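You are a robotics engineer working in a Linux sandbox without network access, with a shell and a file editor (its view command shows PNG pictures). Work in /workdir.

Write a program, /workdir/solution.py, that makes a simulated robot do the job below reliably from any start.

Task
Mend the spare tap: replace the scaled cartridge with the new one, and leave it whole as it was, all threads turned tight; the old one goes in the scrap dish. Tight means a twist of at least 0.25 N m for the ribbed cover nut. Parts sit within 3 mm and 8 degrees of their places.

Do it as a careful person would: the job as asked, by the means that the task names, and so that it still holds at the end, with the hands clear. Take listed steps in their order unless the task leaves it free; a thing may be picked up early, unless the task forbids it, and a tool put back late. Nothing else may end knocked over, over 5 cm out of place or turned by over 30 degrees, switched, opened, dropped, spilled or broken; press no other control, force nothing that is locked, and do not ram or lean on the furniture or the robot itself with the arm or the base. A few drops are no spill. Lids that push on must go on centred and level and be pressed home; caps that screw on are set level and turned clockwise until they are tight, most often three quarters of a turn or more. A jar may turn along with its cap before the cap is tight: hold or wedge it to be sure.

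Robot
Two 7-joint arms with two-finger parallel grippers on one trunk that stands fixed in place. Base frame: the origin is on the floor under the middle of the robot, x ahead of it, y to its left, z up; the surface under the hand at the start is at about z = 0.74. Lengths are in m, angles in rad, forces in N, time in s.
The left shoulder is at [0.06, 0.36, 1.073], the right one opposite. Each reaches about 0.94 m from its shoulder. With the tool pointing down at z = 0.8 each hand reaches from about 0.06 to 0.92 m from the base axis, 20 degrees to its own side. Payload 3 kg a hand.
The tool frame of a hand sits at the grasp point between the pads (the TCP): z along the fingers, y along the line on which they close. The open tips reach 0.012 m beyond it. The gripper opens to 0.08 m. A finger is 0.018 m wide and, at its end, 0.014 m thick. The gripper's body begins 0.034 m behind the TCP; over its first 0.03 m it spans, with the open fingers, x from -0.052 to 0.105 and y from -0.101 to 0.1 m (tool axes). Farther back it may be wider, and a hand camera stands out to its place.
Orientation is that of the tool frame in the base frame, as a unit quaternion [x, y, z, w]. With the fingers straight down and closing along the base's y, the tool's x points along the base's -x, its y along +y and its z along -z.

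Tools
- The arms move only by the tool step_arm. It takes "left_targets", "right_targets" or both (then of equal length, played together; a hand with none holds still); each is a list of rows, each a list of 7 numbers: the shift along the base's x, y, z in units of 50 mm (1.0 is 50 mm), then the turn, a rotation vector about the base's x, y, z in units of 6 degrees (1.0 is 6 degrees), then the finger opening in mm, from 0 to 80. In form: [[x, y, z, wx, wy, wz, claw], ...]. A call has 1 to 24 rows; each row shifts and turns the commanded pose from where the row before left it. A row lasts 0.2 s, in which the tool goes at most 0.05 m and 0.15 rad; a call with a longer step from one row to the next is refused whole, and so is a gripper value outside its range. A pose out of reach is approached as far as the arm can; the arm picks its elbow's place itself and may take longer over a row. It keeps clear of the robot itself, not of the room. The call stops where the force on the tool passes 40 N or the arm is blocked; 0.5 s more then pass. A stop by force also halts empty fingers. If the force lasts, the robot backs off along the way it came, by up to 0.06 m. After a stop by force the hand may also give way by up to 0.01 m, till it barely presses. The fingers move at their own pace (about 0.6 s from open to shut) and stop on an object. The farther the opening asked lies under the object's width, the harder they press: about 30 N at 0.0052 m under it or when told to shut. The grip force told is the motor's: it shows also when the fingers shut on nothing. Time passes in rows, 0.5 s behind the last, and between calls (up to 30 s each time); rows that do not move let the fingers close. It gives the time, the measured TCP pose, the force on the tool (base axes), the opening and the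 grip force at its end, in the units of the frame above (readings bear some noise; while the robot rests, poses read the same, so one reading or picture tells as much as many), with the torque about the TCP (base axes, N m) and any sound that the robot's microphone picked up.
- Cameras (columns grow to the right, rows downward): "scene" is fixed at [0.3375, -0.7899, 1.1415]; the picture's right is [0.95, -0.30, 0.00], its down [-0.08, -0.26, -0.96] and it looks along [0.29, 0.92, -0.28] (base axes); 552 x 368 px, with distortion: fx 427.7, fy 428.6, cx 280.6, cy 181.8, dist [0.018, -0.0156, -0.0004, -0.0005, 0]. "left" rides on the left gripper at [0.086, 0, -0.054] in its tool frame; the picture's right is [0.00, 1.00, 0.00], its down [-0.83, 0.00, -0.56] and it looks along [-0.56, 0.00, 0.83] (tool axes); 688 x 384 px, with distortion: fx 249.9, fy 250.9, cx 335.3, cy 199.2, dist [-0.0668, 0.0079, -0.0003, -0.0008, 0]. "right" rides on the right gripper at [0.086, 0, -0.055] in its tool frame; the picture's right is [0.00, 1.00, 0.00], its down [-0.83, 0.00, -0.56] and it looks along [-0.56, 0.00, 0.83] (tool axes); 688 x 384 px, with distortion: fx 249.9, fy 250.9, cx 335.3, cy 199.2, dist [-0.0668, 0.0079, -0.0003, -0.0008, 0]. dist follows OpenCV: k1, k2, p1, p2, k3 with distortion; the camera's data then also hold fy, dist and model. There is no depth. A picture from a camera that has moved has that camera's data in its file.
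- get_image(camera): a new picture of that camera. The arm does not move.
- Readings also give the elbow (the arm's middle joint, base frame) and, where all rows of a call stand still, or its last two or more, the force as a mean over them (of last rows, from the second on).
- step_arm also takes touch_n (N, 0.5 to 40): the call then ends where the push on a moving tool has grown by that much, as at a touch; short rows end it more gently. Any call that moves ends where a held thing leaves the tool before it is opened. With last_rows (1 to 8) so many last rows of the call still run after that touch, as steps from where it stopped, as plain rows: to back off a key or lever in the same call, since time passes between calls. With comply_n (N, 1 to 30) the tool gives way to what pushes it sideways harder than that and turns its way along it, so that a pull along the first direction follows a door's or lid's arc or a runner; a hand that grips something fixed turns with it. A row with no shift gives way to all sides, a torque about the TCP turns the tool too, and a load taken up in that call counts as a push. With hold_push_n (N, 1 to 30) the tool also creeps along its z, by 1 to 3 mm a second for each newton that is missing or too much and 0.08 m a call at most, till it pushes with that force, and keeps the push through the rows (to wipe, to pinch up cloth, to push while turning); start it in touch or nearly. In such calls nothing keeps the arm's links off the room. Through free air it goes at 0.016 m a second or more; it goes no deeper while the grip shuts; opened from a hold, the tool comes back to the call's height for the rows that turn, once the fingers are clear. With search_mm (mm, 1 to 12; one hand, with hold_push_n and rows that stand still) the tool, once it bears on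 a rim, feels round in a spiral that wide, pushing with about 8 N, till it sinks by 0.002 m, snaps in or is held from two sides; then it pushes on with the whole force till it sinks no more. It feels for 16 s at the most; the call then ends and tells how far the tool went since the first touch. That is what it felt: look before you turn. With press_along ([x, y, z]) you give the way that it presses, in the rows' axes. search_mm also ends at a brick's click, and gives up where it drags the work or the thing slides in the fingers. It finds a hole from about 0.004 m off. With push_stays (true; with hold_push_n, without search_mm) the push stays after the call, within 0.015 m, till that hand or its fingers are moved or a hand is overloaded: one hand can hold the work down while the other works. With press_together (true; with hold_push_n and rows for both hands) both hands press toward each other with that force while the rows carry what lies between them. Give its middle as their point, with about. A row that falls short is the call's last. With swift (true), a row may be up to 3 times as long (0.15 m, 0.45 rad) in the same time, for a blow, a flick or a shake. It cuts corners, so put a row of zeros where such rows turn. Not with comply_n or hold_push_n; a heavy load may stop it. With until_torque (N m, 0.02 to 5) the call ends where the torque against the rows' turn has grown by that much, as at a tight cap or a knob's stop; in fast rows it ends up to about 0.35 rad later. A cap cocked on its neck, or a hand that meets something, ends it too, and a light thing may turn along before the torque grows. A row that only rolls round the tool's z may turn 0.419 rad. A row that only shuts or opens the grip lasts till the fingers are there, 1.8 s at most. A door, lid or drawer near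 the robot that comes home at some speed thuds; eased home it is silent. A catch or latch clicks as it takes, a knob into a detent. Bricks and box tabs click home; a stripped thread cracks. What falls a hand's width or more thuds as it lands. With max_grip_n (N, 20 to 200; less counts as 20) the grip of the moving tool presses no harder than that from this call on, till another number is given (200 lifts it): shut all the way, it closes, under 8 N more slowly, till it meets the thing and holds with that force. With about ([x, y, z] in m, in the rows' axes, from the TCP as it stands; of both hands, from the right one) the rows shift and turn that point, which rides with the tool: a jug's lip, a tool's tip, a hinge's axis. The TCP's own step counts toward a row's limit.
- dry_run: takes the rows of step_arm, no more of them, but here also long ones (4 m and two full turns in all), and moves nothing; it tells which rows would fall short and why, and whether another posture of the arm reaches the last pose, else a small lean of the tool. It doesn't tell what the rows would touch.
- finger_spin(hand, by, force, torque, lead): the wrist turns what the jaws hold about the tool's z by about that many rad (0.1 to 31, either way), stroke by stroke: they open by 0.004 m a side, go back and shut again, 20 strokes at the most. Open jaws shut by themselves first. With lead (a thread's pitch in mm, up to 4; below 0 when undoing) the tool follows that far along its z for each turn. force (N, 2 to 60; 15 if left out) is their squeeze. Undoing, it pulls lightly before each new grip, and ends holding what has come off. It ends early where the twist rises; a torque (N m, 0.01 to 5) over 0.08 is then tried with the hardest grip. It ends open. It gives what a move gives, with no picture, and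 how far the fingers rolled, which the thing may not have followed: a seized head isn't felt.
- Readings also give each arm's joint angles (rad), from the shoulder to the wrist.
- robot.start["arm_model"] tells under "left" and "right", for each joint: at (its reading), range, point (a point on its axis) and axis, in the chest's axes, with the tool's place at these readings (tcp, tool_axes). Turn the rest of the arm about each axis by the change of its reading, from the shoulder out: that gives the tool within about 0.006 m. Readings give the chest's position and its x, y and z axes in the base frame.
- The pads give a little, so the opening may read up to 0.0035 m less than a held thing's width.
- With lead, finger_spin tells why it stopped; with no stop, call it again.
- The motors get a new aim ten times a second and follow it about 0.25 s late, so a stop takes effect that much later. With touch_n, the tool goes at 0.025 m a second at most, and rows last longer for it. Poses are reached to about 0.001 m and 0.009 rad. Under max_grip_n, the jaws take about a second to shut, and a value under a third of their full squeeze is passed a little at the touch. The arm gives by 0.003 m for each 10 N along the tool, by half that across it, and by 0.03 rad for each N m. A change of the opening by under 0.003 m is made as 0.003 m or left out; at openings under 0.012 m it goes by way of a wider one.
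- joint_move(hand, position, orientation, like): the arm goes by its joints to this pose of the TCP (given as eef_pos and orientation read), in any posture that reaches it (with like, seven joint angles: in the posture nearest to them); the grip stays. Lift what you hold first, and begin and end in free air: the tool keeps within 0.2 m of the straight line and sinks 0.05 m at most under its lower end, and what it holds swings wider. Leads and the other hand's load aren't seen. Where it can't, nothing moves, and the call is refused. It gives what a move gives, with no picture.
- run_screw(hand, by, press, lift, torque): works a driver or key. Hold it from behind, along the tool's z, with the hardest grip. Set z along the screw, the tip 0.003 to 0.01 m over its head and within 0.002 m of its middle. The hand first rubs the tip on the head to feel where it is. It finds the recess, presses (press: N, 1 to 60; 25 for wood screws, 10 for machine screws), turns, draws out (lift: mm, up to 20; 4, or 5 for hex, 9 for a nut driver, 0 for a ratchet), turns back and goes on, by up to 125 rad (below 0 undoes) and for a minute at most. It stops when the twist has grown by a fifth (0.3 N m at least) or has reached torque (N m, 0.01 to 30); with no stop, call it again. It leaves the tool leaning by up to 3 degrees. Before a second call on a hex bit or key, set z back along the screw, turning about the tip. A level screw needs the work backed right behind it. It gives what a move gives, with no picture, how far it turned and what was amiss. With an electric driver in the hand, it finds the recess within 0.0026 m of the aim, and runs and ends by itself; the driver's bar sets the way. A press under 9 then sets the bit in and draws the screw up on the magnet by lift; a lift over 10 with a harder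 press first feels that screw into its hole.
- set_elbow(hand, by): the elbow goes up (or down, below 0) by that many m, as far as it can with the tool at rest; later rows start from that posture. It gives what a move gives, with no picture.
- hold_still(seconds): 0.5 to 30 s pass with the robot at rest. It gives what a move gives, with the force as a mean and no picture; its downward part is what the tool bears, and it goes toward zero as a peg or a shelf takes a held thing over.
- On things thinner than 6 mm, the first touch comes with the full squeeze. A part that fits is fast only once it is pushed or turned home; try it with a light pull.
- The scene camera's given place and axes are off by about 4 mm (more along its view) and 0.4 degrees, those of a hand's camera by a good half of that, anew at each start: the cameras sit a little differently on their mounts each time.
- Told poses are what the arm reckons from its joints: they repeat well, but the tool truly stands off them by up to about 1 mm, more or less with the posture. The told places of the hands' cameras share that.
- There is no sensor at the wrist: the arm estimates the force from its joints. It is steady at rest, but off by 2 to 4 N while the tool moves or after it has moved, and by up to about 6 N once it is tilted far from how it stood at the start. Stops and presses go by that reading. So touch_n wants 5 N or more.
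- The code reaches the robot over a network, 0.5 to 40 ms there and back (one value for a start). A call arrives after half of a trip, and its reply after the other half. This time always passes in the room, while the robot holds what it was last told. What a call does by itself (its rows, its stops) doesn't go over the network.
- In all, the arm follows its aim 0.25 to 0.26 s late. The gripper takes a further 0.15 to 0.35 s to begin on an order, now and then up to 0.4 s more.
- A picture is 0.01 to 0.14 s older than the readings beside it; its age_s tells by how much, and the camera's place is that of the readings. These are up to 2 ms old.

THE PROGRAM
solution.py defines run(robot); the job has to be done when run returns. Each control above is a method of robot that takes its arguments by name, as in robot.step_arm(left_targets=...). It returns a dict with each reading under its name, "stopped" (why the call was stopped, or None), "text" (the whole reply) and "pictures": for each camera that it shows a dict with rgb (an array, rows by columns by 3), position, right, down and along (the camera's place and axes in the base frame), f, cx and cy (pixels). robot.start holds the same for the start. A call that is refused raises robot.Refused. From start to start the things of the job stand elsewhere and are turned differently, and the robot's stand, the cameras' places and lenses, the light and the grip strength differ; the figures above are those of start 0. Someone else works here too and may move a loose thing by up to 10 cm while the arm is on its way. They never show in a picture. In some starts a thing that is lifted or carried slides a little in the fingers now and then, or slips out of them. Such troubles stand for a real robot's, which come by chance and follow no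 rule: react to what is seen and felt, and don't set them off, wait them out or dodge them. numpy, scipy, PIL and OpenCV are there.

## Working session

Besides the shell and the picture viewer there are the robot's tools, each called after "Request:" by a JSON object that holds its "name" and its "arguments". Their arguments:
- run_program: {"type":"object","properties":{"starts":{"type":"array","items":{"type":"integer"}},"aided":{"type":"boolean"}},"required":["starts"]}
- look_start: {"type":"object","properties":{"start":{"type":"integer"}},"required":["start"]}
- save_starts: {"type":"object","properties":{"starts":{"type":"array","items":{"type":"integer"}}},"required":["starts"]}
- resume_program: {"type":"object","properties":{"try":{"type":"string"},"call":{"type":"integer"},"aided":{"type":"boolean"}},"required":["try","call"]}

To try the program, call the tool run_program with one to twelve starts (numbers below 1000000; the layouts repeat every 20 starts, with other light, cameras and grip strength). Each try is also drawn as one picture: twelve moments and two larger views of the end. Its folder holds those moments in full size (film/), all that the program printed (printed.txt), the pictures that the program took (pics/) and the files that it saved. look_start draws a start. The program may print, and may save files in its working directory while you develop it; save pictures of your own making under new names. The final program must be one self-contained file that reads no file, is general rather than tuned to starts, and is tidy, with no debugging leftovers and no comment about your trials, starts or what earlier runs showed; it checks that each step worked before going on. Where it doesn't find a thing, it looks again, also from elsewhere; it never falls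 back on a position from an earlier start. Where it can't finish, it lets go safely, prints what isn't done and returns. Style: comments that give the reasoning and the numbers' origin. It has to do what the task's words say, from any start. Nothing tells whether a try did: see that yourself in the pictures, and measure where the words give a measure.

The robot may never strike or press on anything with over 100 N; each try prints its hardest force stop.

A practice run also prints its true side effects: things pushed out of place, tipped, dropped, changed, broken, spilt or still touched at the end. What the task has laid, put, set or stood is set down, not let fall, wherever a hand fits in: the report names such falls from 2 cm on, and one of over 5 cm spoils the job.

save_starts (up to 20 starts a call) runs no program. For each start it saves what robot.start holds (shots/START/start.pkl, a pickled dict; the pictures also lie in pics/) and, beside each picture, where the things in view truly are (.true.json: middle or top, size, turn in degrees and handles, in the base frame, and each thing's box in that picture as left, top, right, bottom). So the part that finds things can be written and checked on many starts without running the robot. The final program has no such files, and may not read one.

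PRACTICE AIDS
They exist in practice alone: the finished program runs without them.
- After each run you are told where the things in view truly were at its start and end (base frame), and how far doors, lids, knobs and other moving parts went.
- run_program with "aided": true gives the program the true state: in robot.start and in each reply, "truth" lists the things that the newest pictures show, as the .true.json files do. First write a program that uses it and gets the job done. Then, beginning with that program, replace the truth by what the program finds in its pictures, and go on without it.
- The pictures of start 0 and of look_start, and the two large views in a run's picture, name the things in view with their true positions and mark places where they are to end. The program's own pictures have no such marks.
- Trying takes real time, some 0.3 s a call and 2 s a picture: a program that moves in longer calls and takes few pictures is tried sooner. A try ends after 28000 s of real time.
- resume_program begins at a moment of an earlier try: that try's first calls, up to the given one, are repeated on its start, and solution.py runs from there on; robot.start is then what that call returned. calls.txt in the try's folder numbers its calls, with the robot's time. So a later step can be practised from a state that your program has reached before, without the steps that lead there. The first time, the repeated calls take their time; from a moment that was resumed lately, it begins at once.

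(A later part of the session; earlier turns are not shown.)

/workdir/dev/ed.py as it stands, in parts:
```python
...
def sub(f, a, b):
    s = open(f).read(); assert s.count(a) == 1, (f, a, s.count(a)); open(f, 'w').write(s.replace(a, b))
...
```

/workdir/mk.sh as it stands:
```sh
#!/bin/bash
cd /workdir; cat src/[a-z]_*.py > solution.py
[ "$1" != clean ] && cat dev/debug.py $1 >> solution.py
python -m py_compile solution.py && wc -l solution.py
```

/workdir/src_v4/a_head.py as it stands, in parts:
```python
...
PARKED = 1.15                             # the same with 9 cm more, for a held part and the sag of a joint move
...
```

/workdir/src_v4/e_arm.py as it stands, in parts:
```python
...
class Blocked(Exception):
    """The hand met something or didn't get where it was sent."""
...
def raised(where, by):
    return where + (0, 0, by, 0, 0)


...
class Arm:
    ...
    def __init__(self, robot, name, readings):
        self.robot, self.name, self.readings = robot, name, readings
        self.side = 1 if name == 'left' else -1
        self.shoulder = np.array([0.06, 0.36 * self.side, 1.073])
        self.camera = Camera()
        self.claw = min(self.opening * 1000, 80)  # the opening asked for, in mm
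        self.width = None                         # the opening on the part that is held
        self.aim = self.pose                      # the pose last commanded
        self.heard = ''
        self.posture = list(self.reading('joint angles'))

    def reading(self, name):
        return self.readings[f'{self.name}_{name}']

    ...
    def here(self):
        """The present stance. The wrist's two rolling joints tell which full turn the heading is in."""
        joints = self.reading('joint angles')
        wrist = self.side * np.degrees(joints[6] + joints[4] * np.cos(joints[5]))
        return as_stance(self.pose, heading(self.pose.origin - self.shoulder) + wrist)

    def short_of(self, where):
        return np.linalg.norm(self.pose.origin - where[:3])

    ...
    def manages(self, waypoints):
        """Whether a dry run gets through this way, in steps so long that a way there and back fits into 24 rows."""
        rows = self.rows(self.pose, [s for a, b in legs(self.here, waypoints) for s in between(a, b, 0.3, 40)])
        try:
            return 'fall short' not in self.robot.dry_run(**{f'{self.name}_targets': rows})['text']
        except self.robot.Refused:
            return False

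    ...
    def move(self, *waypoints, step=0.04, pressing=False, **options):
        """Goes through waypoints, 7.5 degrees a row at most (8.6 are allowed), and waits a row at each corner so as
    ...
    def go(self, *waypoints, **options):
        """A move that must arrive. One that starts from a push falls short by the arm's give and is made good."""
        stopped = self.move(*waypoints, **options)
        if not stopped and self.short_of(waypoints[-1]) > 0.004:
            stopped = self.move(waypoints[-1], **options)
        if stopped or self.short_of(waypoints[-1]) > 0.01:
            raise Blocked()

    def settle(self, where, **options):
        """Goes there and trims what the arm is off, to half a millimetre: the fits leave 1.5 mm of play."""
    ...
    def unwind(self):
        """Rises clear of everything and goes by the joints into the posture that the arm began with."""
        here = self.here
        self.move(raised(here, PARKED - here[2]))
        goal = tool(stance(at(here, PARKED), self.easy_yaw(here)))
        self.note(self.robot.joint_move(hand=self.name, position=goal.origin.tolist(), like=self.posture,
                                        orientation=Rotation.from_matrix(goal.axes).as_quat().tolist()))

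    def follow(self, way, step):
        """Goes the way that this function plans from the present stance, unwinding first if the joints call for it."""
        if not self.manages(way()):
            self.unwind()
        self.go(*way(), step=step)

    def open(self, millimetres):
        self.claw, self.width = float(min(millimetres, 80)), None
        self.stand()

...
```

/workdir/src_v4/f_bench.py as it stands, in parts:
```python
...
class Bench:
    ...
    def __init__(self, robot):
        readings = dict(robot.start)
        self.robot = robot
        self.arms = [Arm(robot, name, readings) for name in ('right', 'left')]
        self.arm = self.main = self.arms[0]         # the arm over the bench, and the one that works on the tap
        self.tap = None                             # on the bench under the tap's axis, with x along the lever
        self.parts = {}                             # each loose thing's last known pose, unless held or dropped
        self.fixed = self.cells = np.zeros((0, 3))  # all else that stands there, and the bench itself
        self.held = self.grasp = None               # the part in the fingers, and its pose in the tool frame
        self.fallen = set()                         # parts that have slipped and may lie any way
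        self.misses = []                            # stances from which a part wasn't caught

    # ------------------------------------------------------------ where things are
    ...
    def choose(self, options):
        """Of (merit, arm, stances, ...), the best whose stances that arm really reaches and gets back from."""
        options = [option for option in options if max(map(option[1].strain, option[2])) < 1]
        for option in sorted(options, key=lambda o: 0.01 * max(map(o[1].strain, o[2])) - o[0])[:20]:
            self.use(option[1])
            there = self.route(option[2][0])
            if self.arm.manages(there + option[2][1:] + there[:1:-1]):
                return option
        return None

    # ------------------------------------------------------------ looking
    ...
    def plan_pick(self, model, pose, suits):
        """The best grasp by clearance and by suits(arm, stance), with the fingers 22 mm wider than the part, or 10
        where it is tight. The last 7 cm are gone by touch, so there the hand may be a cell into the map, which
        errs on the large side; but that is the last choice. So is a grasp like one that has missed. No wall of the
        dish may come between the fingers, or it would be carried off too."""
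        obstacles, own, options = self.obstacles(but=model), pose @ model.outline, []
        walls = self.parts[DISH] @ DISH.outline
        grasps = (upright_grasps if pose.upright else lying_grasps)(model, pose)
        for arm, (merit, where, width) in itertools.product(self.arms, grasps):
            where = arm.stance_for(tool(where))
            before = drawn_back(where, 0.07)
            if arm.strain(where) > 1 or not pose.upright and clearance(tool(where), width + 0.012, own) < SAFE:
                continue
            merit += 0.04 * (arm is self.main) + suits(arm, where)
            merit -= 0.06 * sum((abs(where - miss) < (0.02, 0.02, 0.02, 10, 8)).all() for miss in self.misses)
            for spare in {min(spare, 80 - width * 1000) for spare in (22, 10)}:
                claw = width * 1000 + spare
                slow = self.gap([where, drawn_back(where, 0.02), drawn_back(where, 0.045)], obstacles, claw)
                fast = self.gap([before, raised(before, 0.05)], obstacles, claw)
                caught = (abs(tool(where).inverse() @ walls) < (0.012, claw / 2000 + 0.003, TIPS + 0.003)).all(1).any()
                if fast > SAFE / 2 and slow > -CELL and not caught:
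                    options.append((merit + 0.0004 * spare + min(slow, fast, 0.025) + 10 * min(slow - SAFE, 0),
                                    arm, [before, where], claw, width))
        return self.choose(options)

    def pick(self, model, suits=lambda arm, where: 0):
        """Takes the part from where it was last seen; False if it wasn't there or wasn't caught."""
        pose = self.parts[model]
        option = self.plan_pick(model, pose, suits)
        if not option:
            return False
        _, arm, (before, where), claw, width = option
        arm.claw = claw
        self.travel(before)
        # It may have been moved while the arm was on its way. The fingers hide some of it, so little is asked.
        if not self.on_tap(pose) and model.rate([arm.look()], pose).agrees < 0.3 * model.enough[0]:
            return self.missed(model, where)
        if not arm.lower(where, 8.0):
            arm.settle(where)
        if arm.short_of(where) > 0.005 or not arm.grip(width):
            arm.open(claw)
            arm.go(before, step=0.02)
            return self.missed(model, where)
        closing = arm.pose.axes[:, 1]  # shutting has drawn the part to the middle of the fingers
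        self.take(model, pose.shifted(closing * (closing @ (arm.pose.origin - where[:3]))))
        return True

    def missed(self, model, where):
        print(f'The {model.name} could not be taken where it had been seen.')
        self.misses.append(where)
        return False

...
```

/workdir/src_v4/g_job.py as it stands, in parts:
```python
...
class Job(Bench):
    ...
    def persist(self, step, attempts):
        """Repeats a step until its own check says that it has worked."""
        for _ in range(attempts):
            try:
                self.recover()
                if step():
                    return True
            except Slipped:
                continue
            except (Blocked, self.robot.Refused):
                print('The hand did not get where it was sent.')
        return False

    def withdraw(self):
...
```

```bash
cd /workdir && cat > /tmp/e.py <<'EOF'
exec(open('dev/ed.py').read())
sub(A, """        self.posture = list(self.reading('joint angles'))
""", """        self.posture = list(self.reading('joint angles'))
        self.cramped = False                      # a move has fallen short without meeting anything
""")
sub(A, """        if stopped or self.short_of(waypoints[-1]) > 0.01:
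            raise Blocked()
""", """        if stopped or self.short_of(waypoints[-1]) > 0.01:
            self.cramped = not stopped
            raise Blocked()
""")
sub(A, """        here = self.here
        self.move(raised(here, PARKED - here[2]))
""", """        here, self.cramped = self.here, False
        self.move(raised(here, PARKED - here[2]))
""")
sub(A, "        if not self.manages(way()):\n", "        if self.cramped or not self.manages(way()):\n")
sub(F, """        self.misses = []                            # stances from which a part wasn't caught
""", """        self.plan, self.misses = self.arm.here, []  # the first stance of the plan last chosen, and of those that failed
""")
sub(F, """gets back from.\"\"\"
        options = [option for option in options if max(map(option[1].strain, option[2])) < 1]
        for option in sorted(options, key=lambda o: 0.01 * max(map(o[1].strain, o[2])) - o[0])[:20]:
""", """gets back from. A plan
        that begins like one that has failed is the last choice.\"\"\"
        def cost(option):
            merit, arm, stances = option[:3]
            repeats = sum((abs(stances[0] - miss) < (0.02, 0.02, 0.02, 10, 8)).all() for miss in self.misses)
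            return 0.01 * max(map(arm.strain, stances)) + 0.06 * repeats - merit

        options = [option for option in options if max(map(option[1].strain, option[2])) < 1]
        for option in sorted(options, key=cost)[:20]:
""")
sub(F, """there[:1:-1]):
                return option
""", """there[:1:-1]):
                self.plan = option[2][0]
                return option
""")
sub(F, """but that is the last choice. So is a grasp like one that has missed. No wall of the
        dish may come between the fingers, or it would be carried off too.\"\"\"""", """but that is the last choice. No wall of the dish may come between the fingers, or it
        would be carried off too.\"\"\"""")
sub(F, """            merit -= 0.06 * sum((abs(where - miss) < (0.02, 0.02, 0.02, 10, 8)).all() for miss in self.misses)
""", "")
s = open(F).read().replace("self.missed(model, where)", "self.missed(model)").replace("def missed(self, model, where)", "def missed(self, model)").replace("self.misses.append(where)", "self.misses.append(self.plan)")
open(F, 'w').write(s)
sub(G, """                print('The hand did not get where it was sent.')
""", """                print('The hand did not get where it was sent.')
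                self.misses.append(self.plan)
""")
EOF
cat dev/ed.py; python3 /tmp/e.py && diff -r src_v4 src; ./mk.sh; awk 'length>120' src/*.py
```

```text
A='src/e_arm.py'; F='src/f_bench.py'; G='src/g_job.py'; B='src/b_view.py'; C='src/c_model.py'; D='dev/debug.py'; H='src/a_head.py'; M='src/d_map.py'
def sub(f, a, b):
    s = open(f).read(); assert s.count(a) == 1, (f, a, s.count(a)); open(f, 'w').write(s.replace(a, b))
def cut(f, a, b, new):
    s = open(f).read(); assert s.count(a) == 1, (f, a, s.count(a)); i = s.index(a); j = s.index(b, i); open(f, 'w').write(s[:i] + new + s[j:])
diff -r src_v4/e_arm.py src/e_arm.py
67a68
>         self.cramped = False                      # a move has fallen short without meeting anything
160a162
>             self.cramped = not stopped
188c190
<         here = self.here
---
>         here, self.cramped = self.here, False
196c198
<         if not self.manages(way()):
---
>         if self.cramped or not self.manages(way()):
diff -r src_v4/f_bench.py src/f_bench.py
79c79
<         self.misses = []                            # stances from which a part wasn't caught
---
>         self.plan, self.misses = self.arm.here, []  # the first stance of the plan last chosen, and of those that failed
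148c148,154
<         """Of (merit, arm, stances, ...), the best whose stances that arm really reaches and gets back from."""
---
>         """Of (merit, arm, stances, ...), the best whose stances that arm really reaches and gets back from. A plan
>         that begins like one that has failed is the last choice."""
>         def cost(option):
>             merit, arm, stances = option[:3]
>             repeats = sum((abs(stances[0] - miss) < (0.02, 0.02, 0.02, 10, 8)).all() for miss in self.misses)
>             return 0.01 * max(map(arm.strain, stances)) + 0.06 * repeats - merit
> 
150c156
<         for option in sorted(options, key=lambda o: 0.01 * max(map(o[1].strain, o[2])) - o[0])[:20]:
---
>         for option in sorted(options, key=cost)[:20]:
153a160
>                 self.plan = option[2][0]
297,298c304,305
<         errs on the large side; but that is the last choice. So is a grasp like one that has missed. No wall of the
<         dish may come between the fingers, or it would be carried off too."""
---
>         errs on the large side; but that is the last choice. No wall of the dish may come between the fingers, or it
>         would be carried off too."""
308d314
<             merit -= 0.06 * sum((abs(where - miss) < (0.02, 0.02, 0.02, 10, 8)).all() for miss in self.misses)
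330c336
<             return self.missed(model, where)
---
>             return self.missed(model)
336c342
<             return self.missed(model, where)
---
>             return self.missed(model)
341c347
<     def missed(self, model, where):
---
>     def missed(self, model):
343c349
<         self.misses.append(where)
---
>         self.misses.append(self.plan)
diff -r src_v4/g_job.py src/g_job.py
319a320
>                 self.misses.append(self.plan)
1704 solution.py
```

Request:
{"name": "run_program", "arguments": {"starts": [226]}}

```text
start 226: the program ran to its end; ended at 965 s after 666 calls; force stops 3, the hardest at 46 N; side effects: filter spout was pushed out of place; picture: runs/047_start226/film.png
truly, at the start (base frame, m): new cartridge middle [0.578, 0.025, 0.774], turned 161.0 degrees; ribbed cover nut middle [0.468, 0.074, 0.852], turned -90.0 degrees; tap handle middle [0.429, 0.074, 0.892], turned -90.0 degrees; scrap dish top [0.385, -0.072, 0.744], turned 94.0 degrees; filter housing middle [0.503, 0.369, 0.8], turned 90.0 degrees; filter housing middle [0.573, 0.459, 0.8], turned 90.0 degrees; filter housing middle [0.453, 0.459, 0.8], turned 90.0 degrees; leaflet middle [0.765, 0.095, 0.873], turned -84.0 degrees; swan-neck spout middle [0.3, 0.436, 0.833], turned -90.0 degrees
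truly, at the end (base frame, m): ribbed cover nut middle [0.468, 0.074, 0.852], turned 58.0 degrees; tap handle middle [0.429, 0.073, 0.892], turned -88.0 degrees; scaled cartridge middle [0.382, -0.07, 0.778], turned -128.0 degrees; scrap dish top [0.385, -0.072, 0.744], turned 94.0 degrees; swan-neck spout middle [0.332, 0.468, 0.833], turned -123.0 degrees; filter housing middle [0.453, 0.459, 0.8], turned 90.0 degrees; inlet elbow middle [0.365, 0.503, 0.769], turned -90.0 degrees; filter housing middle [0.503, 0.369, 0.8], turned 90.0 degrees; fitting stand middle [0.357, 0.501, 0.752], turned -91.0 degrees; red tea towel middle [0.478, -0.514, 0.763], its own corners [[0.444, -0.43, 0.741], [0.386, -0.519, 0.742], [0.445, -0.635, 0.754], [0.613, -0.434, 0.741]], 19% lying open; filter housing middle [0.573, 0.459, 0.8], turned 90.0 degrees; flow knob middle [0.328, 0.629, 0.75], turned 90.0 degrees
The cover nut stands a twist of 0.92 N m.
The handle has slipped from the fingers.
The hand did not get where it was sent.
The hand did not get where it was sent.
The hand did not get where it was sent.
The tap is mended.
```

```bash
cd /workdir && grep -n "stopped\|!! \|unwind" runs/047_start226/log.txt | cut -c1-220; echo; awk '$1>=500' runs/047_start226/log.txt | cut -c1-170 | head -150
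```

```text
95: 505     << stopped stopped in row 14 (left hand): the torque grew by the amount asked; the commanded pose is now the measured one [0.4679, 0.0742, 0.862]
122: 562     << stopped stopped in row 8 (left hand): the held thing left the tool; the commanded pose is now the measured one [0.4186, 0.1966, 0.9405]
123: 562   !! press_handle_on Slipped()
144: 695         << stopped stopped in row 8 (left hand): the force on the tool passed its limit at 40 N (the readings are from after the  [0.3317, 0.3928, 0.8813]
145: 695       !! pick Blocked()
146: 695     !! turn_over Blocked()
147: 695   !! press_handle_on Blocked()
150: 697       << stopped stopped in row 7 (left hand): the force on the tool passed its limit at 46 N (the readings are from after the  [0.377, 0.4091, 0.8911]
151: 697     !! inspect Blocked()
152: 697   !! press_handle_on Blocked()
155: 699       << stopped stopped in row 7 (left hand): the force on the tool passed its limit at 45 N (the readings are from after the  [0.3767, 0.3809, 0.8925]
156: 699     !! inspect Blocked()
157: 699   !! press_handle_on Blocked()
169: 739           << stopped stopped in row 9 (left hand): the arm was blocked (forearm on something outside); the commanded pose is now th [0.4631, 0.2548, 0.7862]

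 502   grip(0.051) -> True @[467.6  74.  862.4  19.7   0.3] F[-0.9, -1.5, -0.2] T-0.09 op50.5 g32.3
 505     << stopped stopped in row 14 (left hand): the torque grew by the amount asked; the commanded pose is now the measured one [0.4679, 0.0742, 0.862]
 506     turn(-3) -> None @[467.9  74.4 862.  -74.1   0.3] F[-0.7, 0.0, 0.0] T0.55 op50.5 g33.4
 508     turn(-3) -> None @[467.9  74.5 862.4 -77.1   0.2] F[0.4, 0.0, 0.5] T0.79 op50.5 g32.7
 510     turn(-3) -> None @[467.8  74.7 862.4 -80.2   0.2] F[0.1, -0.4, -0.2] T0.63 op50.8 g32.9
 511     turn(-3) -> None @[467.8  75.  862.5 -83.4   0.3] F[-1.1, -0.4, 0.7] T0.34 op51.2 g32.8
 512     turn(-3) -> None @[467.9  74.7 862.5 -86.5   0.2] F[0.3, -1.0, 0.2] T0.36 op51.2 g32.9
 514     turn(-3) -> None @[467.9  74.7 862.6 -89.6   0.2] F[0.4, -1.0, 0.4] T0.1 op51.2 g33.0
 516     turn(-3) -> None @[468.   74.9 862.6 -92.9   0.2] F[0.0, -0.6, 2.3] T0.03 op51.2 g32.8
 517     turn(-3) -> None @[468.   74.7 862.6 -96.2   0.2] F[0.3, 2.0, 2.5] T-0.04 op50.8 g32.5
 518     turn(-3) -> None @[468.   74.6 862.7 -98.4   0.2] F[0.2, -1.4, 1.6] T0.49 op50.5 g32.9
 520     turn(-3) -> None @[ 468.1   75.4  862.6 -101.3    0.2] F[0.2, 0.5, 1.9] T0.47 op50.5 g33.4
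 522     turn(-3) -> None @[ 468.    74.6  862.7 -104.1    0.2] F[1.1, -2.5, 2.3] T0.5 op50.8 g33.0
 523     turn(-3) -> None @[ 468.1   75.1  862.7 -107.5    0.3] F[1.0, 0.1, 3.1] T0.17 op51.2 g33.6
 524   twist() -> 0.92 
 537     lower([467.9  74.  870.    0.5   0. ]) -> True @[467.9  73.9 878.    0.7   0.1] F[-1.4, -1.3, 0.5] T0.07 op39.3 g0.0
 538   feel(cover nut) -> 0 
 538  -> True 
 538 press_handle_on()
 538   inspect(handle, [395.  220.  764.2])
 543     candidates([V27,V28], handle) -> [P([410.6 217.  740. ] y170.4 l0.0 ag0.85 ex3244 []),P([410.5 217.2 740. ] y170.5 l0.0 ag0.85 ex3241 []),..] 
 543    -> P([410. 217. 740.] y170.4 l0.0 ag0.86 ex3247 []) 
 543   pick(handle, )
 543     plan_pick(handle, P([410. 217. 740.] y170.4 l0.0 ag0.86 ex3247 [])) -> [0.0648,left,..] 
 556     lower([410.  217.  759.   -9.6   0. ], 8) -> False @[410.1 216.7 757.5  -9.9   0.1] F[-0.6, -1.9, 1.4] T0.04 op66.3 g0.1
 558     grip(0.044) -> True @[410.3 216.7 758.8  -9.9   0.1] F[-0.2, -1.7, 1.4] T-0.01 op43.6 g32.4
 559    -> True 
 562     << heard: thud
 562     << stopped stopped in row 8 (left hand): the held thing left the tool; the commanded pose is now the measured one [0.4186, 0.1966, 0.9405]
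 562   !! press_handle_on Slipped()
 571   lower([467.9  74.  907.3   0.5   0. ]) -> False @[467.6  72.9 906.1   0.3   0.1] F[-0.7, -0.6, 0.4] T0.17 op0.0 g25.8
 572 feel(handle) -> -0.0092 
 572 inspect(handle, [418.3 196.9 940.5])
 577   candidates([V30,V31], handle) -> [] 
 577 survey(0)
 610  -> [V32,V33,..] 
 610 candidates([V32,V33,..], handle) -> [] 
 610 survey(0.04)
 654  -> [V40,V41,..] 
 654 candidates([V40,V41,..], handle) -> [P([346.1 377.8 762. ] y-135.0 l90.0 ag0.46 ex368 []),P([348.9 382.4 762. ] y-134.1 l90.0 ag0.44 ex353 [])] 
 654 inspect(handle, [318.6 384.3 760.3])
 679   candidates([V48,V49], handle) -> [P([343.9 380.  759. ] y-134.1 l85.5 ag0.72 ex1187 []),P([344.4 379.2 761.2] y-134.6 l87.1 ag0.71 ex1171 []),..] 
 679  -> P([344.8 381.  759. ] y-133.8 l85.5 ag0.92 ex1519 []) 
 679 press_handle_on()
 679   inspect(handle, [317.  386.7 759.1])
 689     candidates([V50,V51], handle) -> [P([344.4 380.2 759.2] y-134.1 l85.5 ag0.71 ex1173 []),P([344.5 379.8 760. ] y-134.2 l86.1 ag0.71 ex1169 []),..] 
 689    -> P([344.6 380.7 759.2] y-133.9 l85.5 ag0.91 ex1506 []) 
 689   turn_over(handle)
 689     pick(handle, )
 689       plan_pick(handle, P([344.6 380.7 759.2] y-133.9 l85.5 ag0.91 ex1506 [])) -> [-0.09086,left,..] 
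 695         << stopped stopped in row 8 (left hand): the force on the tool passed its limit at 40 N (the readings are from after the  [0.3317, 0.3928, 0.8813]
 695       !! pick Blocked()
 695     !! turn_over Blocked()
 695   !! press_handle_on Blocked()
 695 press_handle_on()
 695   inspect(handle, [316.8 386.3 759.3])
 697       << stopped stopped in row 7 (left hand): the force on the tool passed its limit at 46 N (the readings are from after the  [0.377, 0.4091, 0.8911]
 697     !! inspect Blocked()
 697   !! press_handle_on Blocked()
 697 press_handle_on()
 697   inspect(handle, [316.8 386.3 759.3])
 699       << stopped stopped in row 7 (left hand): the force on the tool passed its limit at 45 N (the readings are from after the  [0.3767, 0.3809, 0.8925]
 699     !! inspect Blocked()
 699   !! press_handle_on Blocked()
 699 press_handle_on()
 699   inspect(handle, [316.8 386.3 759.3])
 706     candidates([V52,V53], handle) -> [P([347.5 373.2 762. ] y-140.1 l90.0 ag0.73 ex1189 []),P([347.4 373.2 762. ] y-140.2 l90.0 ag0.73 ex1182 []),..] 
 706    -> P([348.1 374.4 762. ] y-139.5 l90.0 ag0.90 ex1459 []) 
 706   turn_over(handle)
 706     pick(handle, )
 706       plan_pick(handle, P([348.1 374.4 762. ] y-139.5 l90.0 ag0.90 ex1459 [])) -> [-0.09108,left,..] 
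 726       lower([344.2 379.  765.5 -49.5  30. ], 8) -> False @[345.6 381.  766.5 -49.2  29.7] F[0.0, -2.4, -1.2] T-0.21 op65.7 g0.0
 729       grip(0.044) -> True @[344.3 378.7 765.8 -49.3  29.9] F[-0.8, -1.7, 2.6] T-0.12 op44.2 g32.9
 730      -> True 
 730     set_down([[0.07363,[370. 220. 740.]],[0.07297,[330. 190. 740.]],..], 29.77)
 739           << stopped stopped in row 9 (left hand): the arm was blocked (forearm on something outside); the commanded pose is now th [0.4631, 0.2548, 0.7862]
 739       lower([460.4 256.3 750.8 -47.   29.8]) -> True @[463.1 254.8 786.2 -46.8  29.2] F[-1.4, -2.1, -0.3] T-0.29 op44.2 g33.0
 741      -> True 
 741  -> False 
 741 press_handle_on()
 741   inspect(handle, [439.8 257.9 780.5])
 746     candidates([V55,V56], handle) -> [P([463.2 244.2 762. ] y-134.6 l90.0 ag0.83 ex1290 []),P([463.5 243.9 762. ] y-135.0 l90.0 ag0.83 ex1282 [])] 
 746    -> P([463.2 244.6 762. ] y-134.2 l90.0 ag0.83 ex1293 []) 
 746   turn_over(handle)
 746     pick(handle, )
 746       plan_pick(handle, P([463.2 244.6 762. ] y-134.2 l90.0 ag0.83 ex1293 [])) -> [-0.02097,left,..] 
 761       lower([458.4 249.3 765.8 -44.2  20. ], 8) -> False @[458.1 250.3 766.4 -44.3  19.8] F[-0.7, -2.6, -0.6] T-0.14 op66.3 g0.0
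 764       grip(0.044) -> True @[458.3 248.9 765.7 -44.2  20.2] F[-0.9, -2.2, -0.6] T-0.17 op44.2 g32.5
 765      -> True 
 765     set_down([[0.07363,[370. 220. 740.]],[0.07297,[330. 190. 740.]],..], 20.21)
 771       lower([459.9 257.  750.7 -47.   20.2]) -> True @[460.3 257.  765.4 -47.1  20.1] F[0.1, -0.9, 0.5] T-0.1 op44.2 g33.5
 773      -> True 
 773  -> False 
 773 press_handle_on()
 773   inspect(handle, [437.5 259.7 760. ])
 777     candidates([V58,V59], handle) -> [P([465.6 252.4 762. ] y-137.6 l90.0 ag0.81 ex1273 []),P([466.  252.2 762. ] y-137.9 l90.0 ag0.81 ex1269 [])] 
 777    -> P([466.2 253.1 762. ] y-137.2 l90.0 ag0.82 ex1280 []) 
 777   turn_over(handle)
 777     pick(handle, )
 777       plan_pick(handle, P([466.2 253.1 762. ] y-137.2 l90.0 ag0.82 ex1280 [])) -> [-0.02105,left,..] 
 793       lower([461.7 258.  765.8 -47.2  20. ], 8) -> False @[460.2 258.2 766.5 -47.5  20. ] F[-0.4, -0.1, 0.2] T-0.02 op66.3 g0.1
 795       grip(0.044) -> True @[462.  258.1 766.  -47.4  20.2] F[-0.7, -0.7, 0.4] T-0.01 op44.2 g33.1
 796      -> True 
 796     set_down([[0.07363,[370. 220. 740.]],[0.07297,[330. 190. 740.]],..], 20.07)
 803       lower([411.3 221.  751.1 -54.3  20.1]) -> True @[411.3 221.1 765.8 -54.   20. ] F[-0.3, 0.1, -0.3] T-0.06 op44.2 g33.4
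 805      -> True 
 805  -> False 
 805 press_handle_on()
 805   inspect(handle, [389.  226.4 760. ])
 809     candidates([V61,V62], handle) -> [P([414.9 217.6 762. ] y-142.1 l90.0 ag0.80 ex1265 []),P([414.4 218.1 762. ] y-141.9 l90.0 ag0.78 ex1230 [])] 
 809    -> P([415.2 217.7 762. ] y-141.8 l90.0 ag0.81 ex1278 []) 
 809   turn_over(handle)
 809     pick(handle, )
 809       plan_pick(handle, P([415.2 217.7 762. ] y-141.8 l90.0 ag0.81 ex1278 [])) -> [0.03003,left,..] 
 823       lower([409.2 225.3 765.6 -51.8 -25. ], 8) -> False @[409.1 224.8 766.2 -51.7 -24.8] F[0.6, 0.0, 1.2] T-0.02 op66.3 g0.0
 826       grip(0.044) -> True @[408.3 225.8 766.1 -51.7 -24.9] F[0.8, 0.1, 0.8] T-0.07 op44.2 g32.9
 827      -> True 
 827     set_down([[0.07363,[370. 220. 740.]],[0.07297,[330. 190. 740.]],..], 48)
 837       lower([338.8 229.1 742.3  -2.2  48. ]) -> True @[340.  229.3 756.1  -2.2  48.1] F[0.5, -1.4, -0.1] T-0.27 op44.2 g32.5
 839      -> True 
 839  -> False 
 839 press_handle_on()
 839   inspect(handle, [330.  214.8 767.3])
 846     candidates([V64,V65], handle) -> [P([375.9 205.6 748.8] y-81.2 l25.0 ag0.63 ex1381 [])] 
 853     candidates([V66,V67], handle) -> [P([374.9 205.  748.8] y-80.3 l25.0 ag0.74 ex2023 []),P([374.8 205.  748.8] y-80.3 l25.0 ag0.74 ex2022 [])] 
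 853    -> P([374.9 205.1 748.8] y-80.3 l25.0 ag0.74 ex2024 []) 
 853   turn_over(handle)
 853     pick(handle, )
 853       plan_pick(handle, P([374.9 205.1 748.8] y-80.3 l25.0 ag0.74 ex2024 [])) -> [0.06583,left,..] 
 868       lower([375.5 201.7 760.  -80.3   0. ], 8) -> False @[375.3 202.  758.  -80.3  -0.1] F[-1.0, -1.8, 0.2] T0.05 op66.3 g0.1
 871       grip(0.044) -> True @[375.1 202.  759.7 -80.3  -0.1] F[-1.2, -2.0, 0.3] T-0.01 op43.9 g33.3
 872      -> True 
 872     set_down([[0.07363,[370. 220. 740.]],[0.07297,[330. 190. 740.]],..], -18)
 879       lower([369.7 262.5 738.9 -84.3 -18. ]) -> True @[369.8 262.4 755.  -84.4 -17.9] F[-2.3, -0.6, -0.8] T0.05 op43.9 g33.1
 881      -> True 
 881  -> False 
 881 press_handle_on()
 881   inspect(handle, [371.7 244.2 765.6])
 886     candidates([V69,V70], handle) -> [P([369.8 262.9 740. ] y-83.5 l0.0 ag0.79 ex2884 []),P([369.9 263.  740. ] y-83.5 l0.0 ag0.79 ex2879 []),..] 
 886    -> P([369.7 262.7 740. ] y-83.6 l0.0 ag0.79 ex2886 []) 
 886   pick(handle, )
 886     plan_pick(handle, P([369.7 262.7 740. ] y-83.6 l0.0 ag0.79 ex2886 [])) -> [0.0608,left,..] 
 901     lower([369.7 262.7 759.  -83.6   0. ], 8) -> False @[370.1 263.4 760.5 -83.8  -0. ] F[-0.4, 0.1, -0.6] T0.05 op66.0 g0.2
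 905     grip(0.044) -> True @[370.  263.1 759.1 -83.4   0.2] F[-0.2, -1.2, -0.5] T-0.09 op43.6 g33.3
 906    -> True 
 917   lower([ 468.2   74.   882.1 -179.3    0.2]) -> True @[ 468.4   74.   888.6 -179.7    0.5] F[-0.4, 0.7, 1.4] T-0.03 op43.6 g33.3
 917   work_in([ 468.2   74.   888.1 -179.3    0.2], 0.003) -> 0.0005006 
 931     lower([467.9  74.  907.3   0.5   0. ]) -> True @[467.6  74.1 917.3   0.3   0.1] F[-1.0, -0.7, 1.5] T0.03 op0.0 g25.9
 933       << heard: snap
 935   feel(handle, 25) -> 0.002 
```

View /workdir/runs/047_start226/film.png

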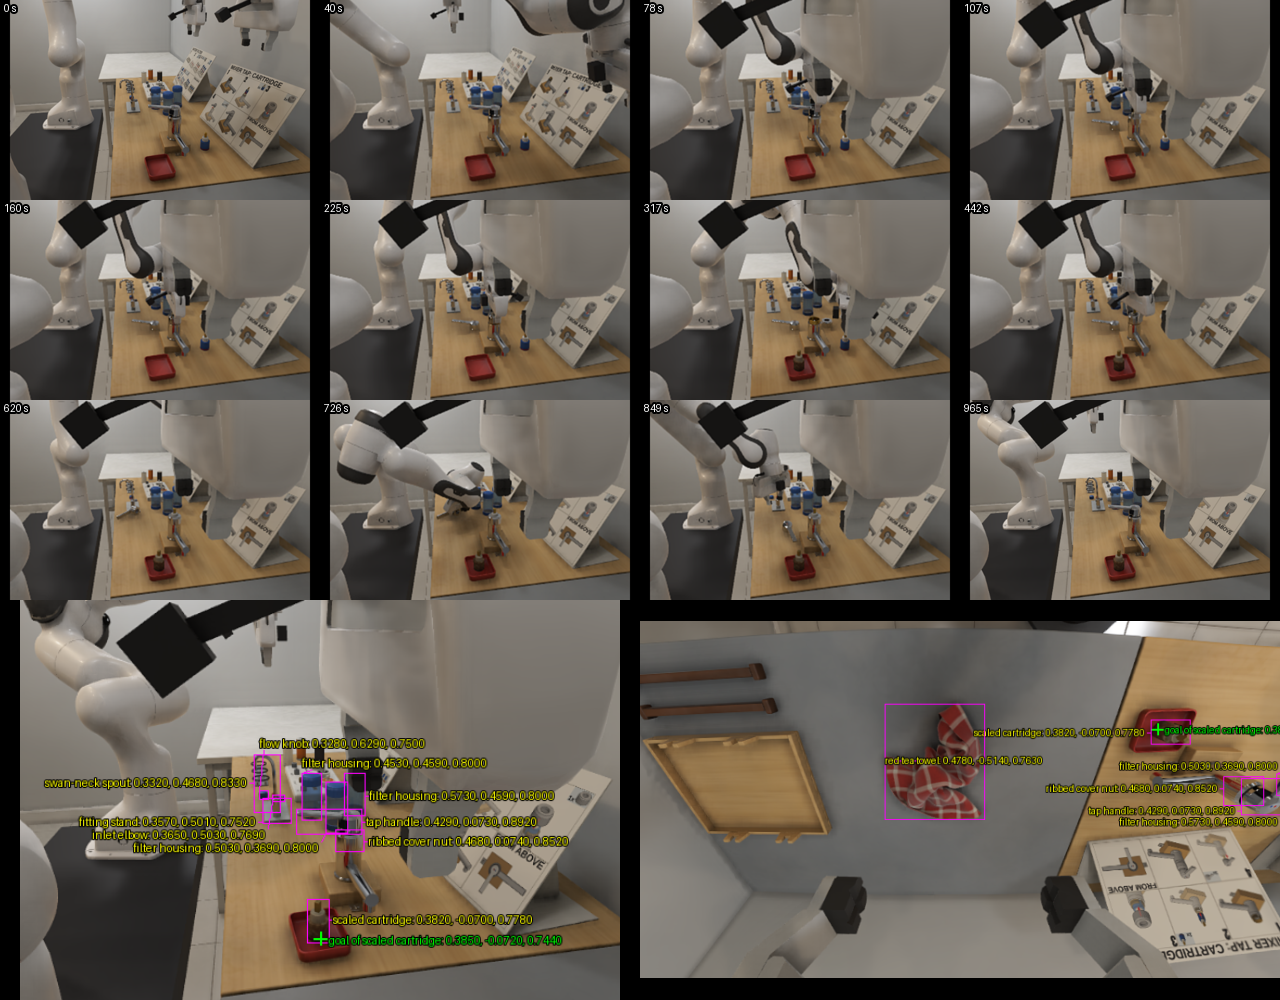

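```bash
cd /workdir && cat src/d_map.py && cat src/b_view.py
```

```text
# ---------------------------------------------------------------- what is in the way

CELL = 0.01

# Boxes round the hand in its tool frame (mm), which with the fingers fill the spans that the robot's description gives.
BODY = np.array([[(-21, -102, -110), (21, 102, -34)],      # the gripper's body
                 [(-53, -18, -80), (-20, 18, -43)],        # its plug
                 [(72, -18, -82), (96, 18, -47)],          # the camera
                 [(90, -18, -82), (107, 18, -58)],
                 [(20, -8, -97), (80, 8, -65)],            # the camera's bracket
                 [(-45, -90, -160), (45, 45, -108)],       # the flange
                 [(-70, -70, -300), (70, 70, -150)]]) / 1000  # the wrist


def carve(views):
    """What stands on the bench (points on its skin) and the bench's own cells. A cell is empty if any view sees
    wood or the low red dish through it; what is left, and is joined to the bench, is taken to be solid."""
    xs, ys, zs = np.arange(0.1, 1.0, CELL), np.arange(-0.6, 0.6, CELL), np.arange(TABLE + 0.003, 1.02, CELL)
    cells = np.stack(np.meshgrid(xs, ys, zs, indexing='ij'), -1)
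    free, looks = np.zeros(cells.shape[:3], bool), np.zeros(cells.shape[:3], int)
    for view in views:
        wood = (np.maximum(view.shows('wood'), view.shows('red')) > 0).astype(np.uint8)
        # Two pixels are given up all round, for the error of the camera's mount.
        wood = cv2.erode(cv2.morphologyEx(wood, cv2.MORPH_CLOSE, np.ones((2, 2))), np.ones((5, 5))).astype(np.float32)
        value, seen = view.sample(wood, cells.reshape(len(xs) * len(ys), -1, 3))
        free |= (value > 0.5).reshape(free.shape)
        looks += seen.reshape(free.shape)
    # The bench is the rectangle round the largest bare patch, less 2 cm all round.
    patches, _ = ndimage.label(ndimage.binary_opening(free[..., 0], iterations=2))
    bare = patches == np.bincount(patches.ravel())[1:].argmax() + 1
    bench = np.zeros(bare.shape, np.uint8)
    corners = cv2.boxPoints(cv2.minAreaRect(np.argwhere(bare)[:, ::-1].astype(np.float32)))
    cv2.fillConvexPoly(bench, np.round(corners).astype(np.int32), 1)
    bench = ndimage.binary_erosion(bench, iterations=2)
    layers = np.logical_and.accumulate(~free & (looks >= 1) & bench[..., None], axis=2).sum(2)
    # The leaflets, alone over 13 cm tall, have wood-coloured drawings on them: the slits that those cut are filled.
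    closed = ndimage.grey_closing(layers, 5)
    solid = np.arange(len(zs)) < np.where(closed > 13, closed, layers)[..., None]
    skin = solid & ~ndimage.binary_erosion(solid)
    return cells[skin], cells[..., 0, :][bench]


def clearance(pose, opening, obstacles, load=None):
    """The least gap between the hand (with the box that it carries) and the bench or the obstacles, up to 4 cm.
    The bench's height is sure and the fingers are meant to come close, so those gaps count for 4 and 5 mm more."""
    gap = opening / 2
    finger = np.array([[(-0.0095, gap, -TIPS), (0.0095, gap + 0.014, TIPS)],
                       [(-0.013, gap + 0.002, -0.034), (0.013, gap + 0.028, -TIPS)]])
    boxes = np.concatenate([finger, finger * (1, -1, 1), BODY] + ([] if load is None else [[load]]))
    middles, halves = boxes.mean(1), abs(boxes[:, 1] - boxes[:, 0]) / 2
    gaps = (pose @ middles)[:, 2] - halves @ abs(pose.axes[2]) - TABLE + 0.004
    local = pose.inverse() @ obstacles
    local = local[(abs(local[:, :2]) < 0.15).all(1) & (local[:, 2] < 0.11)]
    if len(local):
        outside = abs(local[:, None] - middles) - halves
        gaps = np.minimum(gaps, (np.linalg.norm(np.maximum(outside, 0), axis=2) + np.minimum(outside.max(2), 0)).min(0))
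    gaps[:4] += 0.005
    return min(float(gaps.min()), 0.04)


# ---------------------------------------------------------------- pictures

COLOURS = ('wood', 'blue', 'red', 'pale', 'chrome', 'dull', 'hole', 'brass', 'brown', 'beige')


class Camera:
    """What is learnt about a hand camera: how it sits on its mount (shift, turn), and how it shows the wood."""

    def __init__(self):
        self.mount = np.zeros(6)
        self.wood = None


def wood_colour(chroma):
    """The commonest yellowish-brown in a picture of the bench: less blue than green, more red than green."""
    colours = chroma[::4, ::4].reshape(-1, 3)
    wood = np.median(colours[(colours[:, 1] < -0.25) & (colours[:, 0] > 0) & (colours[:, 0] < 0.7)], 0)
    for _ in range(5):
        wood = np.median(colours[np.hypot(*(colours - wood)[:, :2].T) < 0.12], 0)
    return wood


class View:
    """A hand camera's picture. Colours are a = log(red / green), b = log(blue / green) and the log of the
    brightness, each less that of the wood: shadows, exposure and colour cast then drop out of a and b."""

    def __init__(self, picture, camera, hand, opening):
        self.picture, self.camera = picture, camera
        # The blur and the offset of 4 grey levels keep the grain of dark pixels from passing for colour.
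        log = np.log(cv2.GaussianBlur(picture['rgb'].astype(np.float32), (0, 0), 0.6) + 4)
        chroma = np.dstack([log[..., 0] - log[..., 1], log[..., 2] - log[..., 1], log.mean(2)])
        if camera.wood is None:
            camera.wood = wood_colour(chroma)
        self.a, self.b, self.light = np.moveaxis(chroma - camera.wood, 2, 0)
        # The gripper shows in the last rows and where its fingers are (their outline, 1.5 mm too large).
        self.clear = np.ones(self.a.shape, np.uint8)
        self.clear[-10:] = 0
        for side in (-1, 1):
            corners = [(x, side * (opening / 2 + y), z) for x in (-0.0105, 0.0105)
                       for y, z in ((0, 0.013), (0.016, 0.013), (0, -0.012), (0.006, -0.03), (0.04, -0.036))]
            cv2.fillConvexPoly(self.clear, cv2.convexHull(self.project(hand @ corners)[0].astype(np.int32)), 0)

    def evidence(self):
        """For each of COLOURS: +1 where the picture shows it, -1 where it speaks against it.

        The ramps lie between the materials' own (a, b): wood (0, 0), the new cartridge's blue (-0.3, 0.7), the
        dish's red (0.7, 0.2), chrome and white (-0.15, 0.35), brass (0.05, -0.2 to -0.5), the scaled cartridge's
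        brown body (0.15, 0) and beige collar (-0.05, 0.15). The inside of the nut is 1.4 darker than the wood.
        """
        a, b = self.a, self.b
        wood = (1 - ramp(abs(b), 0.10, 0.24)) * (1 - ramp(abs(a), 0.10, 0.25))
        blue, red = ramp(b - a, 0.65, 1.15), ramp(a, 0.28, 0.55)
        pale = ramp(b, 0.08, 0.28) * (1 - blue) * (1 - red)
        # A pale patch over 6 cm across is wider than any part: a leaflet, the floor or another table.
        size = int(0.06 * self.picture['f'] / max(self.place()[0][2] - TABLE, 0.1)) | 1
        wide = cv2.morphologyEx(np.maximum(pale, blue), cv2.MORPH_OPEN, np.ones((size, size), np.uint8))
        dark = ramp(-self.light, 1.3, 1.9)
        brass = ramp(-a - b, 0.03, 0.15)
        brown = ramp(a + 0.5 * b, 0.02, 0.10) * (1 - red) * (1 - ramp(b, 0.15, 0.3))
        beige = ramp(b - a, 0.06, 0.2) * (1 - ramp(b - a, 0.42, 0.6)) * (1 - red) * (1 - brass)
        metal = np.minimum(2 * pale - 1, 1 - wide)
        # Brown is close to shaded wood, so it counts for less either way.
        layers = dict(wood=2 * wood - 1, blue=blue - wood - 0.3 * red, red=red - wood, pale=2 * pale - 1,
                      chrome=metal, dull=metal * (1 - dark), hole=1 - 2 * pale * (1 - dark),
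                      brass=2 * brass - 1, beige=np.minimum(2 * beige - 1, 1 - wide),
                      brown=0.7 * brown - 0.2 - 0.8 * np.maximum(red, pale))
        return np.array([layers[name] * self.clear for name in COLOURS], np.float32)

    def shows(self, colour):
        return self.evidence[COLOURS.index(colour)]

    def without(self, points, bench):
        """This view with all that is known blanked, so that it no longer counts as a part: the things at these
        points (1 cm apart at most, so discs of 6 mm join up) and all past the bench's edge (a tree of its cells)."""
        p, (origin, axes) = self.picture, self.place()
        rows, columns = self.a.shape
        pixels = np.float32(np.mgrid[2:columns:4, 2:rows:4].T)
        lens = np.array([[p['f'], 0, p['cx']], [0, p['fy'], p['cy']], [0, 0, 1]])
        slopes = cv2.undistortPoints(pixels.reshape(-1, 1, 2), lens, np.array(p['dist'], float))[:, 0]
        rays = slopes @ axes[:2] + axes[2]
        ground = origin + rays * (origin[2] - TABLE) / np.maximum(-rays[:, 2:], 1e-3)
        on_bench = np.isfinite(bench.query(ground, distance_upper_bound=CELL)[0])
        unexplained = cv2.resize(np.float32(on_bench).reshape(pixels.shape[:2]), (columns, rows))
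        pixels, inside = self.project(points)
        radii = 0.006 * p['f'] / np.linalg.norm(points - origin, axis=1)
        for (u, v), radius in zip(pixels[inside], radii[inside]):
            cv2.circle(unexplained, (int(u), int(v)), int(radius) + 1, 0, -1)
        view = copy.copy(self)
        view.evidence = np.minimum(self.evidence, unexplained)
        return view

    def place(self, mount=None):
        """The camera's position and axes, corrected for its mount."""
        mount = self.camera.mount if mount is None else mount
        p = self.picture
        axes = np.array([p['right'], p['down'], p['along']])
        return np.array(p['position']) + mount[:3] @ axes, Rotation.from_rotvec(mount[3:]).as_matrix() @ axes

    def project(self, points, mount=None):
        """Pixels of base-frame points (OpenCV's lens model), and which of them fall inside the picture."""
        p = self.picture
        origin, axes = self.place(mount)
        local = (points - origin) @ axes.T
        depth = np.maximum(local[..., 2], 1e-3)
        x, y = local[..., 0] / depth, local[..., 1] / depth
        k1, k2, p1, p2, k3 = p['dist']
        r2 = np.minimum(x * x + y * y, 5.0)  # beyond the picture's corners the polynomial means nothing
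        gain = 1 + r2 * (k1 + r2 * (k2 + r2 * k3))
        u = p['cx'] + p['f'] * (x * gain + 2 * p1 * x * y + p2 * (r2 + 2 * x * x))
        v = p['cy'] + p['fy'] * (y * gain + 2 * p2 * x * y + p1 * (r2 + 2 * y * y))
        rows, columns = self.a.shape
        inside = (r2 < 5.0) & (u >= 0) & (v >= 0) & (u < columns - 1) & (v < rows - 1)
        return np.stack([u, v], -1), inside

    def sample(self, image, points):
        """Values of an image at a 2-d array of points, and whether the camera sees them past the fingers."""
        pixels, inside = self.project(points)
        pixels = np.where(inside[..., None], pixels, -5).astype(np.float32)
        seen = cv2.remap(self.clear, pixels, None, cv2.INTER_NEAREST) > 0
        return cv2.remap(image, pixels, None, cv2.INTER_LINEAR), seen


def dot_pairs(view, centre, reach, count=1):
    """The handle's dots, the only sharp marks on all that chrome: red and blue side by side on grey, in the level
    plane through centre. Gives [(strength, red, blue)]."""
    step = 0.001 if reach > 0.06 else 0.0004  # about a pixel, from overhead and from close by
    grid = level_grid(centre, reach, step)
    colour, seen = view.sample(np.dstack([view.a, view.b]), grid)

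    def blur(image, size):
        return cv2.GaussianBlur(image, (0, 0), size / step)

    def shifted(image, offset):
        shift = np.float32([[1, 0, -offset[1] / step], [0, 1, -offset[0] / step]])
        return cv2.warpAffine(image, shift, image.shape[::-1])

    # Only spots under 1 cm across count, which leaves out the mirror images of the dish and the housings.
    a, b = blur(colour[..., 0], 0.0008), blur(colour[..., 1], 0.0008)
    disc = cv2.getStructuringElement(cv2.MORPH_ELLIPSE, (int(0.010 / step) | 1,) * 2)
    red = cv2.morphologyEx(a + 0.4 * b, cv2.MORPH_TOPHAT, disc) * seen
    blue = cv2.morphologyEx(b + 0.2 * a, cv2.MORPH_TOPHAT, disc) * seen
    grey = blur(((b > 0.15) & (b < 0.8) & (a < 0.05)).astype(np.float32), 0.008)
    offsets = [flat(angle) * DOT_GAP / 2 for angle in range(0, 360, 15)]
    scores = np.array([np.minimum(shifted(red - blue, o), shifted(blue - red, -o)) for o in offsets])
    best = scores.max(0) * ramp(grey, 0.3, 0.6)
    pairs = []
    for _ in range(count):
        cell = np.unravel_index(best.argmax(), best.shape)
        if best[cell] < 0.06:  # no more than the grain gives
            break
        dots = []
        for image, sign in ((red, 1), (blue, -1)):
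            dot = grid[cell] + sign * offsets[scores[:, cell[0], cell[1]].argmax()]
            for _ in range(3):  # the centre of the spot's peak, within just under half the gap
                near = np.linalg.norm(grid - dot, axis=2) < 0.0037
                weight = np.maximum(image[near] - 0.4 * image[near].max(), 1e-9)
                dot = weight @ grid[near] / weight.sum()
            dots.append(dot)
        pairs.append((float(best[cell]), *dots))
        best[np.linalg.norm(grid - grid[cell], axis=2) < 0.015] = 0
    return pairs


def sightings(views, near):
    """The pixels of the two dots in each view that shows them within 2 cm of this point."""
    found = [(view, dot_pairs(view, near, 0.02)) for view in views]
    return [(view, view.project(np.array(pairs[0][1:]))[0]) for view, pairs in found if pairs]


def solve_dots(seen, near, camera=None):
    """The dots' middle, the lever's heading and the misfit (pixels). With camera, its mount is solved for as well.

    A dot is good to half a pixel, and the mount is off by about 2.5 mm and 0.005 rad. The dots' height is known to
    0.5 mm on the tap, which fixes the scale; elsewhere it is left nearly free.
    """
    _, red, blue = dot_pairs(seen[0][0], near, 0.02)[0]

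    def misfit(x):
        half = flat(x[3] - 90) * DOT_GAP / 2
        mount = x[4:] if camera else None
        off = [(view.project(np.array([x[:3] + half, x[:3] - half]), mount)[0] - pixels).ravel() / 0.5
               for view, pixels in seen]
        height = [(x[2] - near[2]) / (0.0005 if camera else 0.01)]
        return np.concatenate(off + [height, x[4:7] / 0.0025, x[7:] / 0.005])

    extra = 6 if camera else 0
    start = np.r_[(red + blue) / 2, heading(red - blue) + 90, np.zeros(extra)]
    result = least_squares(misfit, start, loss='soft_l1', x_scale=np.r_[[1e-3] * 3, 1, [2e-3] * extra])
    if camera:
        camera.mount = result.x[4:]
    return result.x[:3], result.x[3], float(np.median(abs(result.fun[:4 * len(seen)]))) * 0.5
```

```bash
cd /workdir && cat dev/off.py; python3 - <<'EOF'
import cv2, numpy as np
ims=[cv2.imread('runs/047_start226/V%03d.png'%k) for k in range(8)]
cv2.imwrite('v/a.png', np.vstack([np.hstack(ims[i:i+2]) for i in range(0,8,2)]))
EOF
```

```text
import sys,pickle,json,glob,os,time
sys.path.insert(0,'/workdir/dev')
import numpy as np,cv2
np.set_printoptions(precision=4, suppress=True, linewidth=170)
src=''.join(open(f).read() for f in sorted(glob.glob('/workdir/src/[a-z]_*.py')))
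open('/workdir/dev/sol.py','w').write(src)
from sol import *
def V(f,cams):
    p=pickle.load(open(f,'rb'))
    h=min(('left','right'),key=lambda h:np.linalg.norm(p[h+'_pos']-p['position']))
    v=View(p,cams.setdefault(h,Camera()),Pose(Rotation.from_quat(p[h+'_quat']).as_matrix(),p[h+'_pos']),p[h+'_opening'],p.get('holding',False)); v.side=h; v.name=f
    return v
def bgr(v): return v.picture['rgb'][:,:,::-1].copy()
def grid_im(ims,cols):
    H=max(i.shape[0] for i in ims);W=max(i.shape[1] for i in ims)
    ims=[cv2.copyMakeBorder(i,0,H-i.shape[0],0,W-i.shape[1],0) for i in ims]
    while len(ims)%cols: ims.append(np.zeros_like(ims[0]))
    return np.vstack([np.hstack(ims[i:i+cols]) for i in range(0,len(ims),cols)])
def calib(views,guess,cam):
    obs=[]
    for v in views:
        q=dot_pairs(v,guess,0.02)
        if q: obs.append((v,v.project(np.array(q[0][1:]))[0]))
    def res(x):
        d=flat(x[3])*DOT_GAP/2; P=np.array([x[:3]+d,x[:3]-d]); m=x[4:]
        return np.r_[np.concatenate([(v.project(P,m)[0]-uv).ravel() for v,uv in obs])/0.5,m[:3]/0.002,m[3:]/0.005,(x[2]-DOTS_Z)/0.0005]
    s=least_squares(res,np.r_[guess,90,np.zeros(6)],loss='soft_l1',x_scale=np.r_[[1e-3]*3,1,[1e-3]*3,[3e-3]*3])
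    cam.mount=s.x[4:]; return s.x
def overlay(v,model,pose,r=45,size=220):
    g,w=model.match([v],pose.axes[None],pose.origin[None])
    c=v.project((pose@model.middle)[None])[0][0]; k=size/(2*r)
    M=np.float32([[k,0,size/2-k*c[0]],[0,k,size/2-k*c[1]]])
    im=cv2.warpAffine(bgr(v),M,(size,size),flags=cv2.INTER_CUBIC); im2=im.copy()
    uv=v.project(pose@model.points)[0]
    for q,gg,ww in zip(uv,g[0],w[0]):
        if ww>0.02:
            x,y=(q-c)*k+size/2; cv2.circle(im2,(int(x),int(y)),1,(0,255,0) if gg>0 else (0,0,255),-1)
    return np.vstack([im,im2])
def RV(run,n):
    d=pickle.load(open(f'{run}/V{n:03d}.pkl','rb')); p=d['p']; p['rgb']=cv2.imread(f'{run}/V{n:03d}.png')[:,:,::-1].copy()
    c=Camera(); c.mount=d['mount']; c.wood=d['wood']
    v=View(p,c,Pose(*d['hand']),d['opening']); v.d=d; v.truth=d['truth']; v.side=d['side']; v.name=f'{run}/{n}'
    return v
def R_(s): return sorted(glob.glob(f'/workdir/runs/*_start{s}'))[-1]
def mapim(run):
    P,B=pickle.load(open(run+'/map.pkl','rb'))
    H=np.zeros((90,120)); ij=lambda P:(np.round((P[:,0]-0.1)/CELL).astype(int),np.round((P[:,1]+0.6)/CELL).astype(int))
    H[ij(B)]=0.02; np.maximum.at(H,ij(P),P[:,2]-TABLE+0.03)
    return cv2.resize(cv2.applyColorMap(np.uint8(np.clip(H/0.33,0,1)*255),cv2.COLORMAP_TURBO),None,fx=5,fy=5,interpolation=0)
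MODELS={m.name:m for m in (NEW,OLD,NUT,HANDLE,DISH)}
TN={'cover nut':'ribbed cover nut','handle':'tap handle'}
def bench_at(run,n):
    v=RV(run,n); j=Bench.__new__(Job); j.fixed,j.cells=pickle.load(open(run+'/map.pkl','rb'))
    j.tap=Pose(*v.d['tap']); j.parts={MODELS[k]:Pose(*q) for k,q in v.d['parts'].items()}; j.fallen={MODELS[k] for k in v.d.get('fallen',[])}; j.held=None
    return j
def PP(p,m): return 'mid%s l%.0f y%.0f ag%.2f ex%.0f'%(((p@m.middle)*1000).round(),p.lean,p.yaw,p.agrees,p.explains)
```

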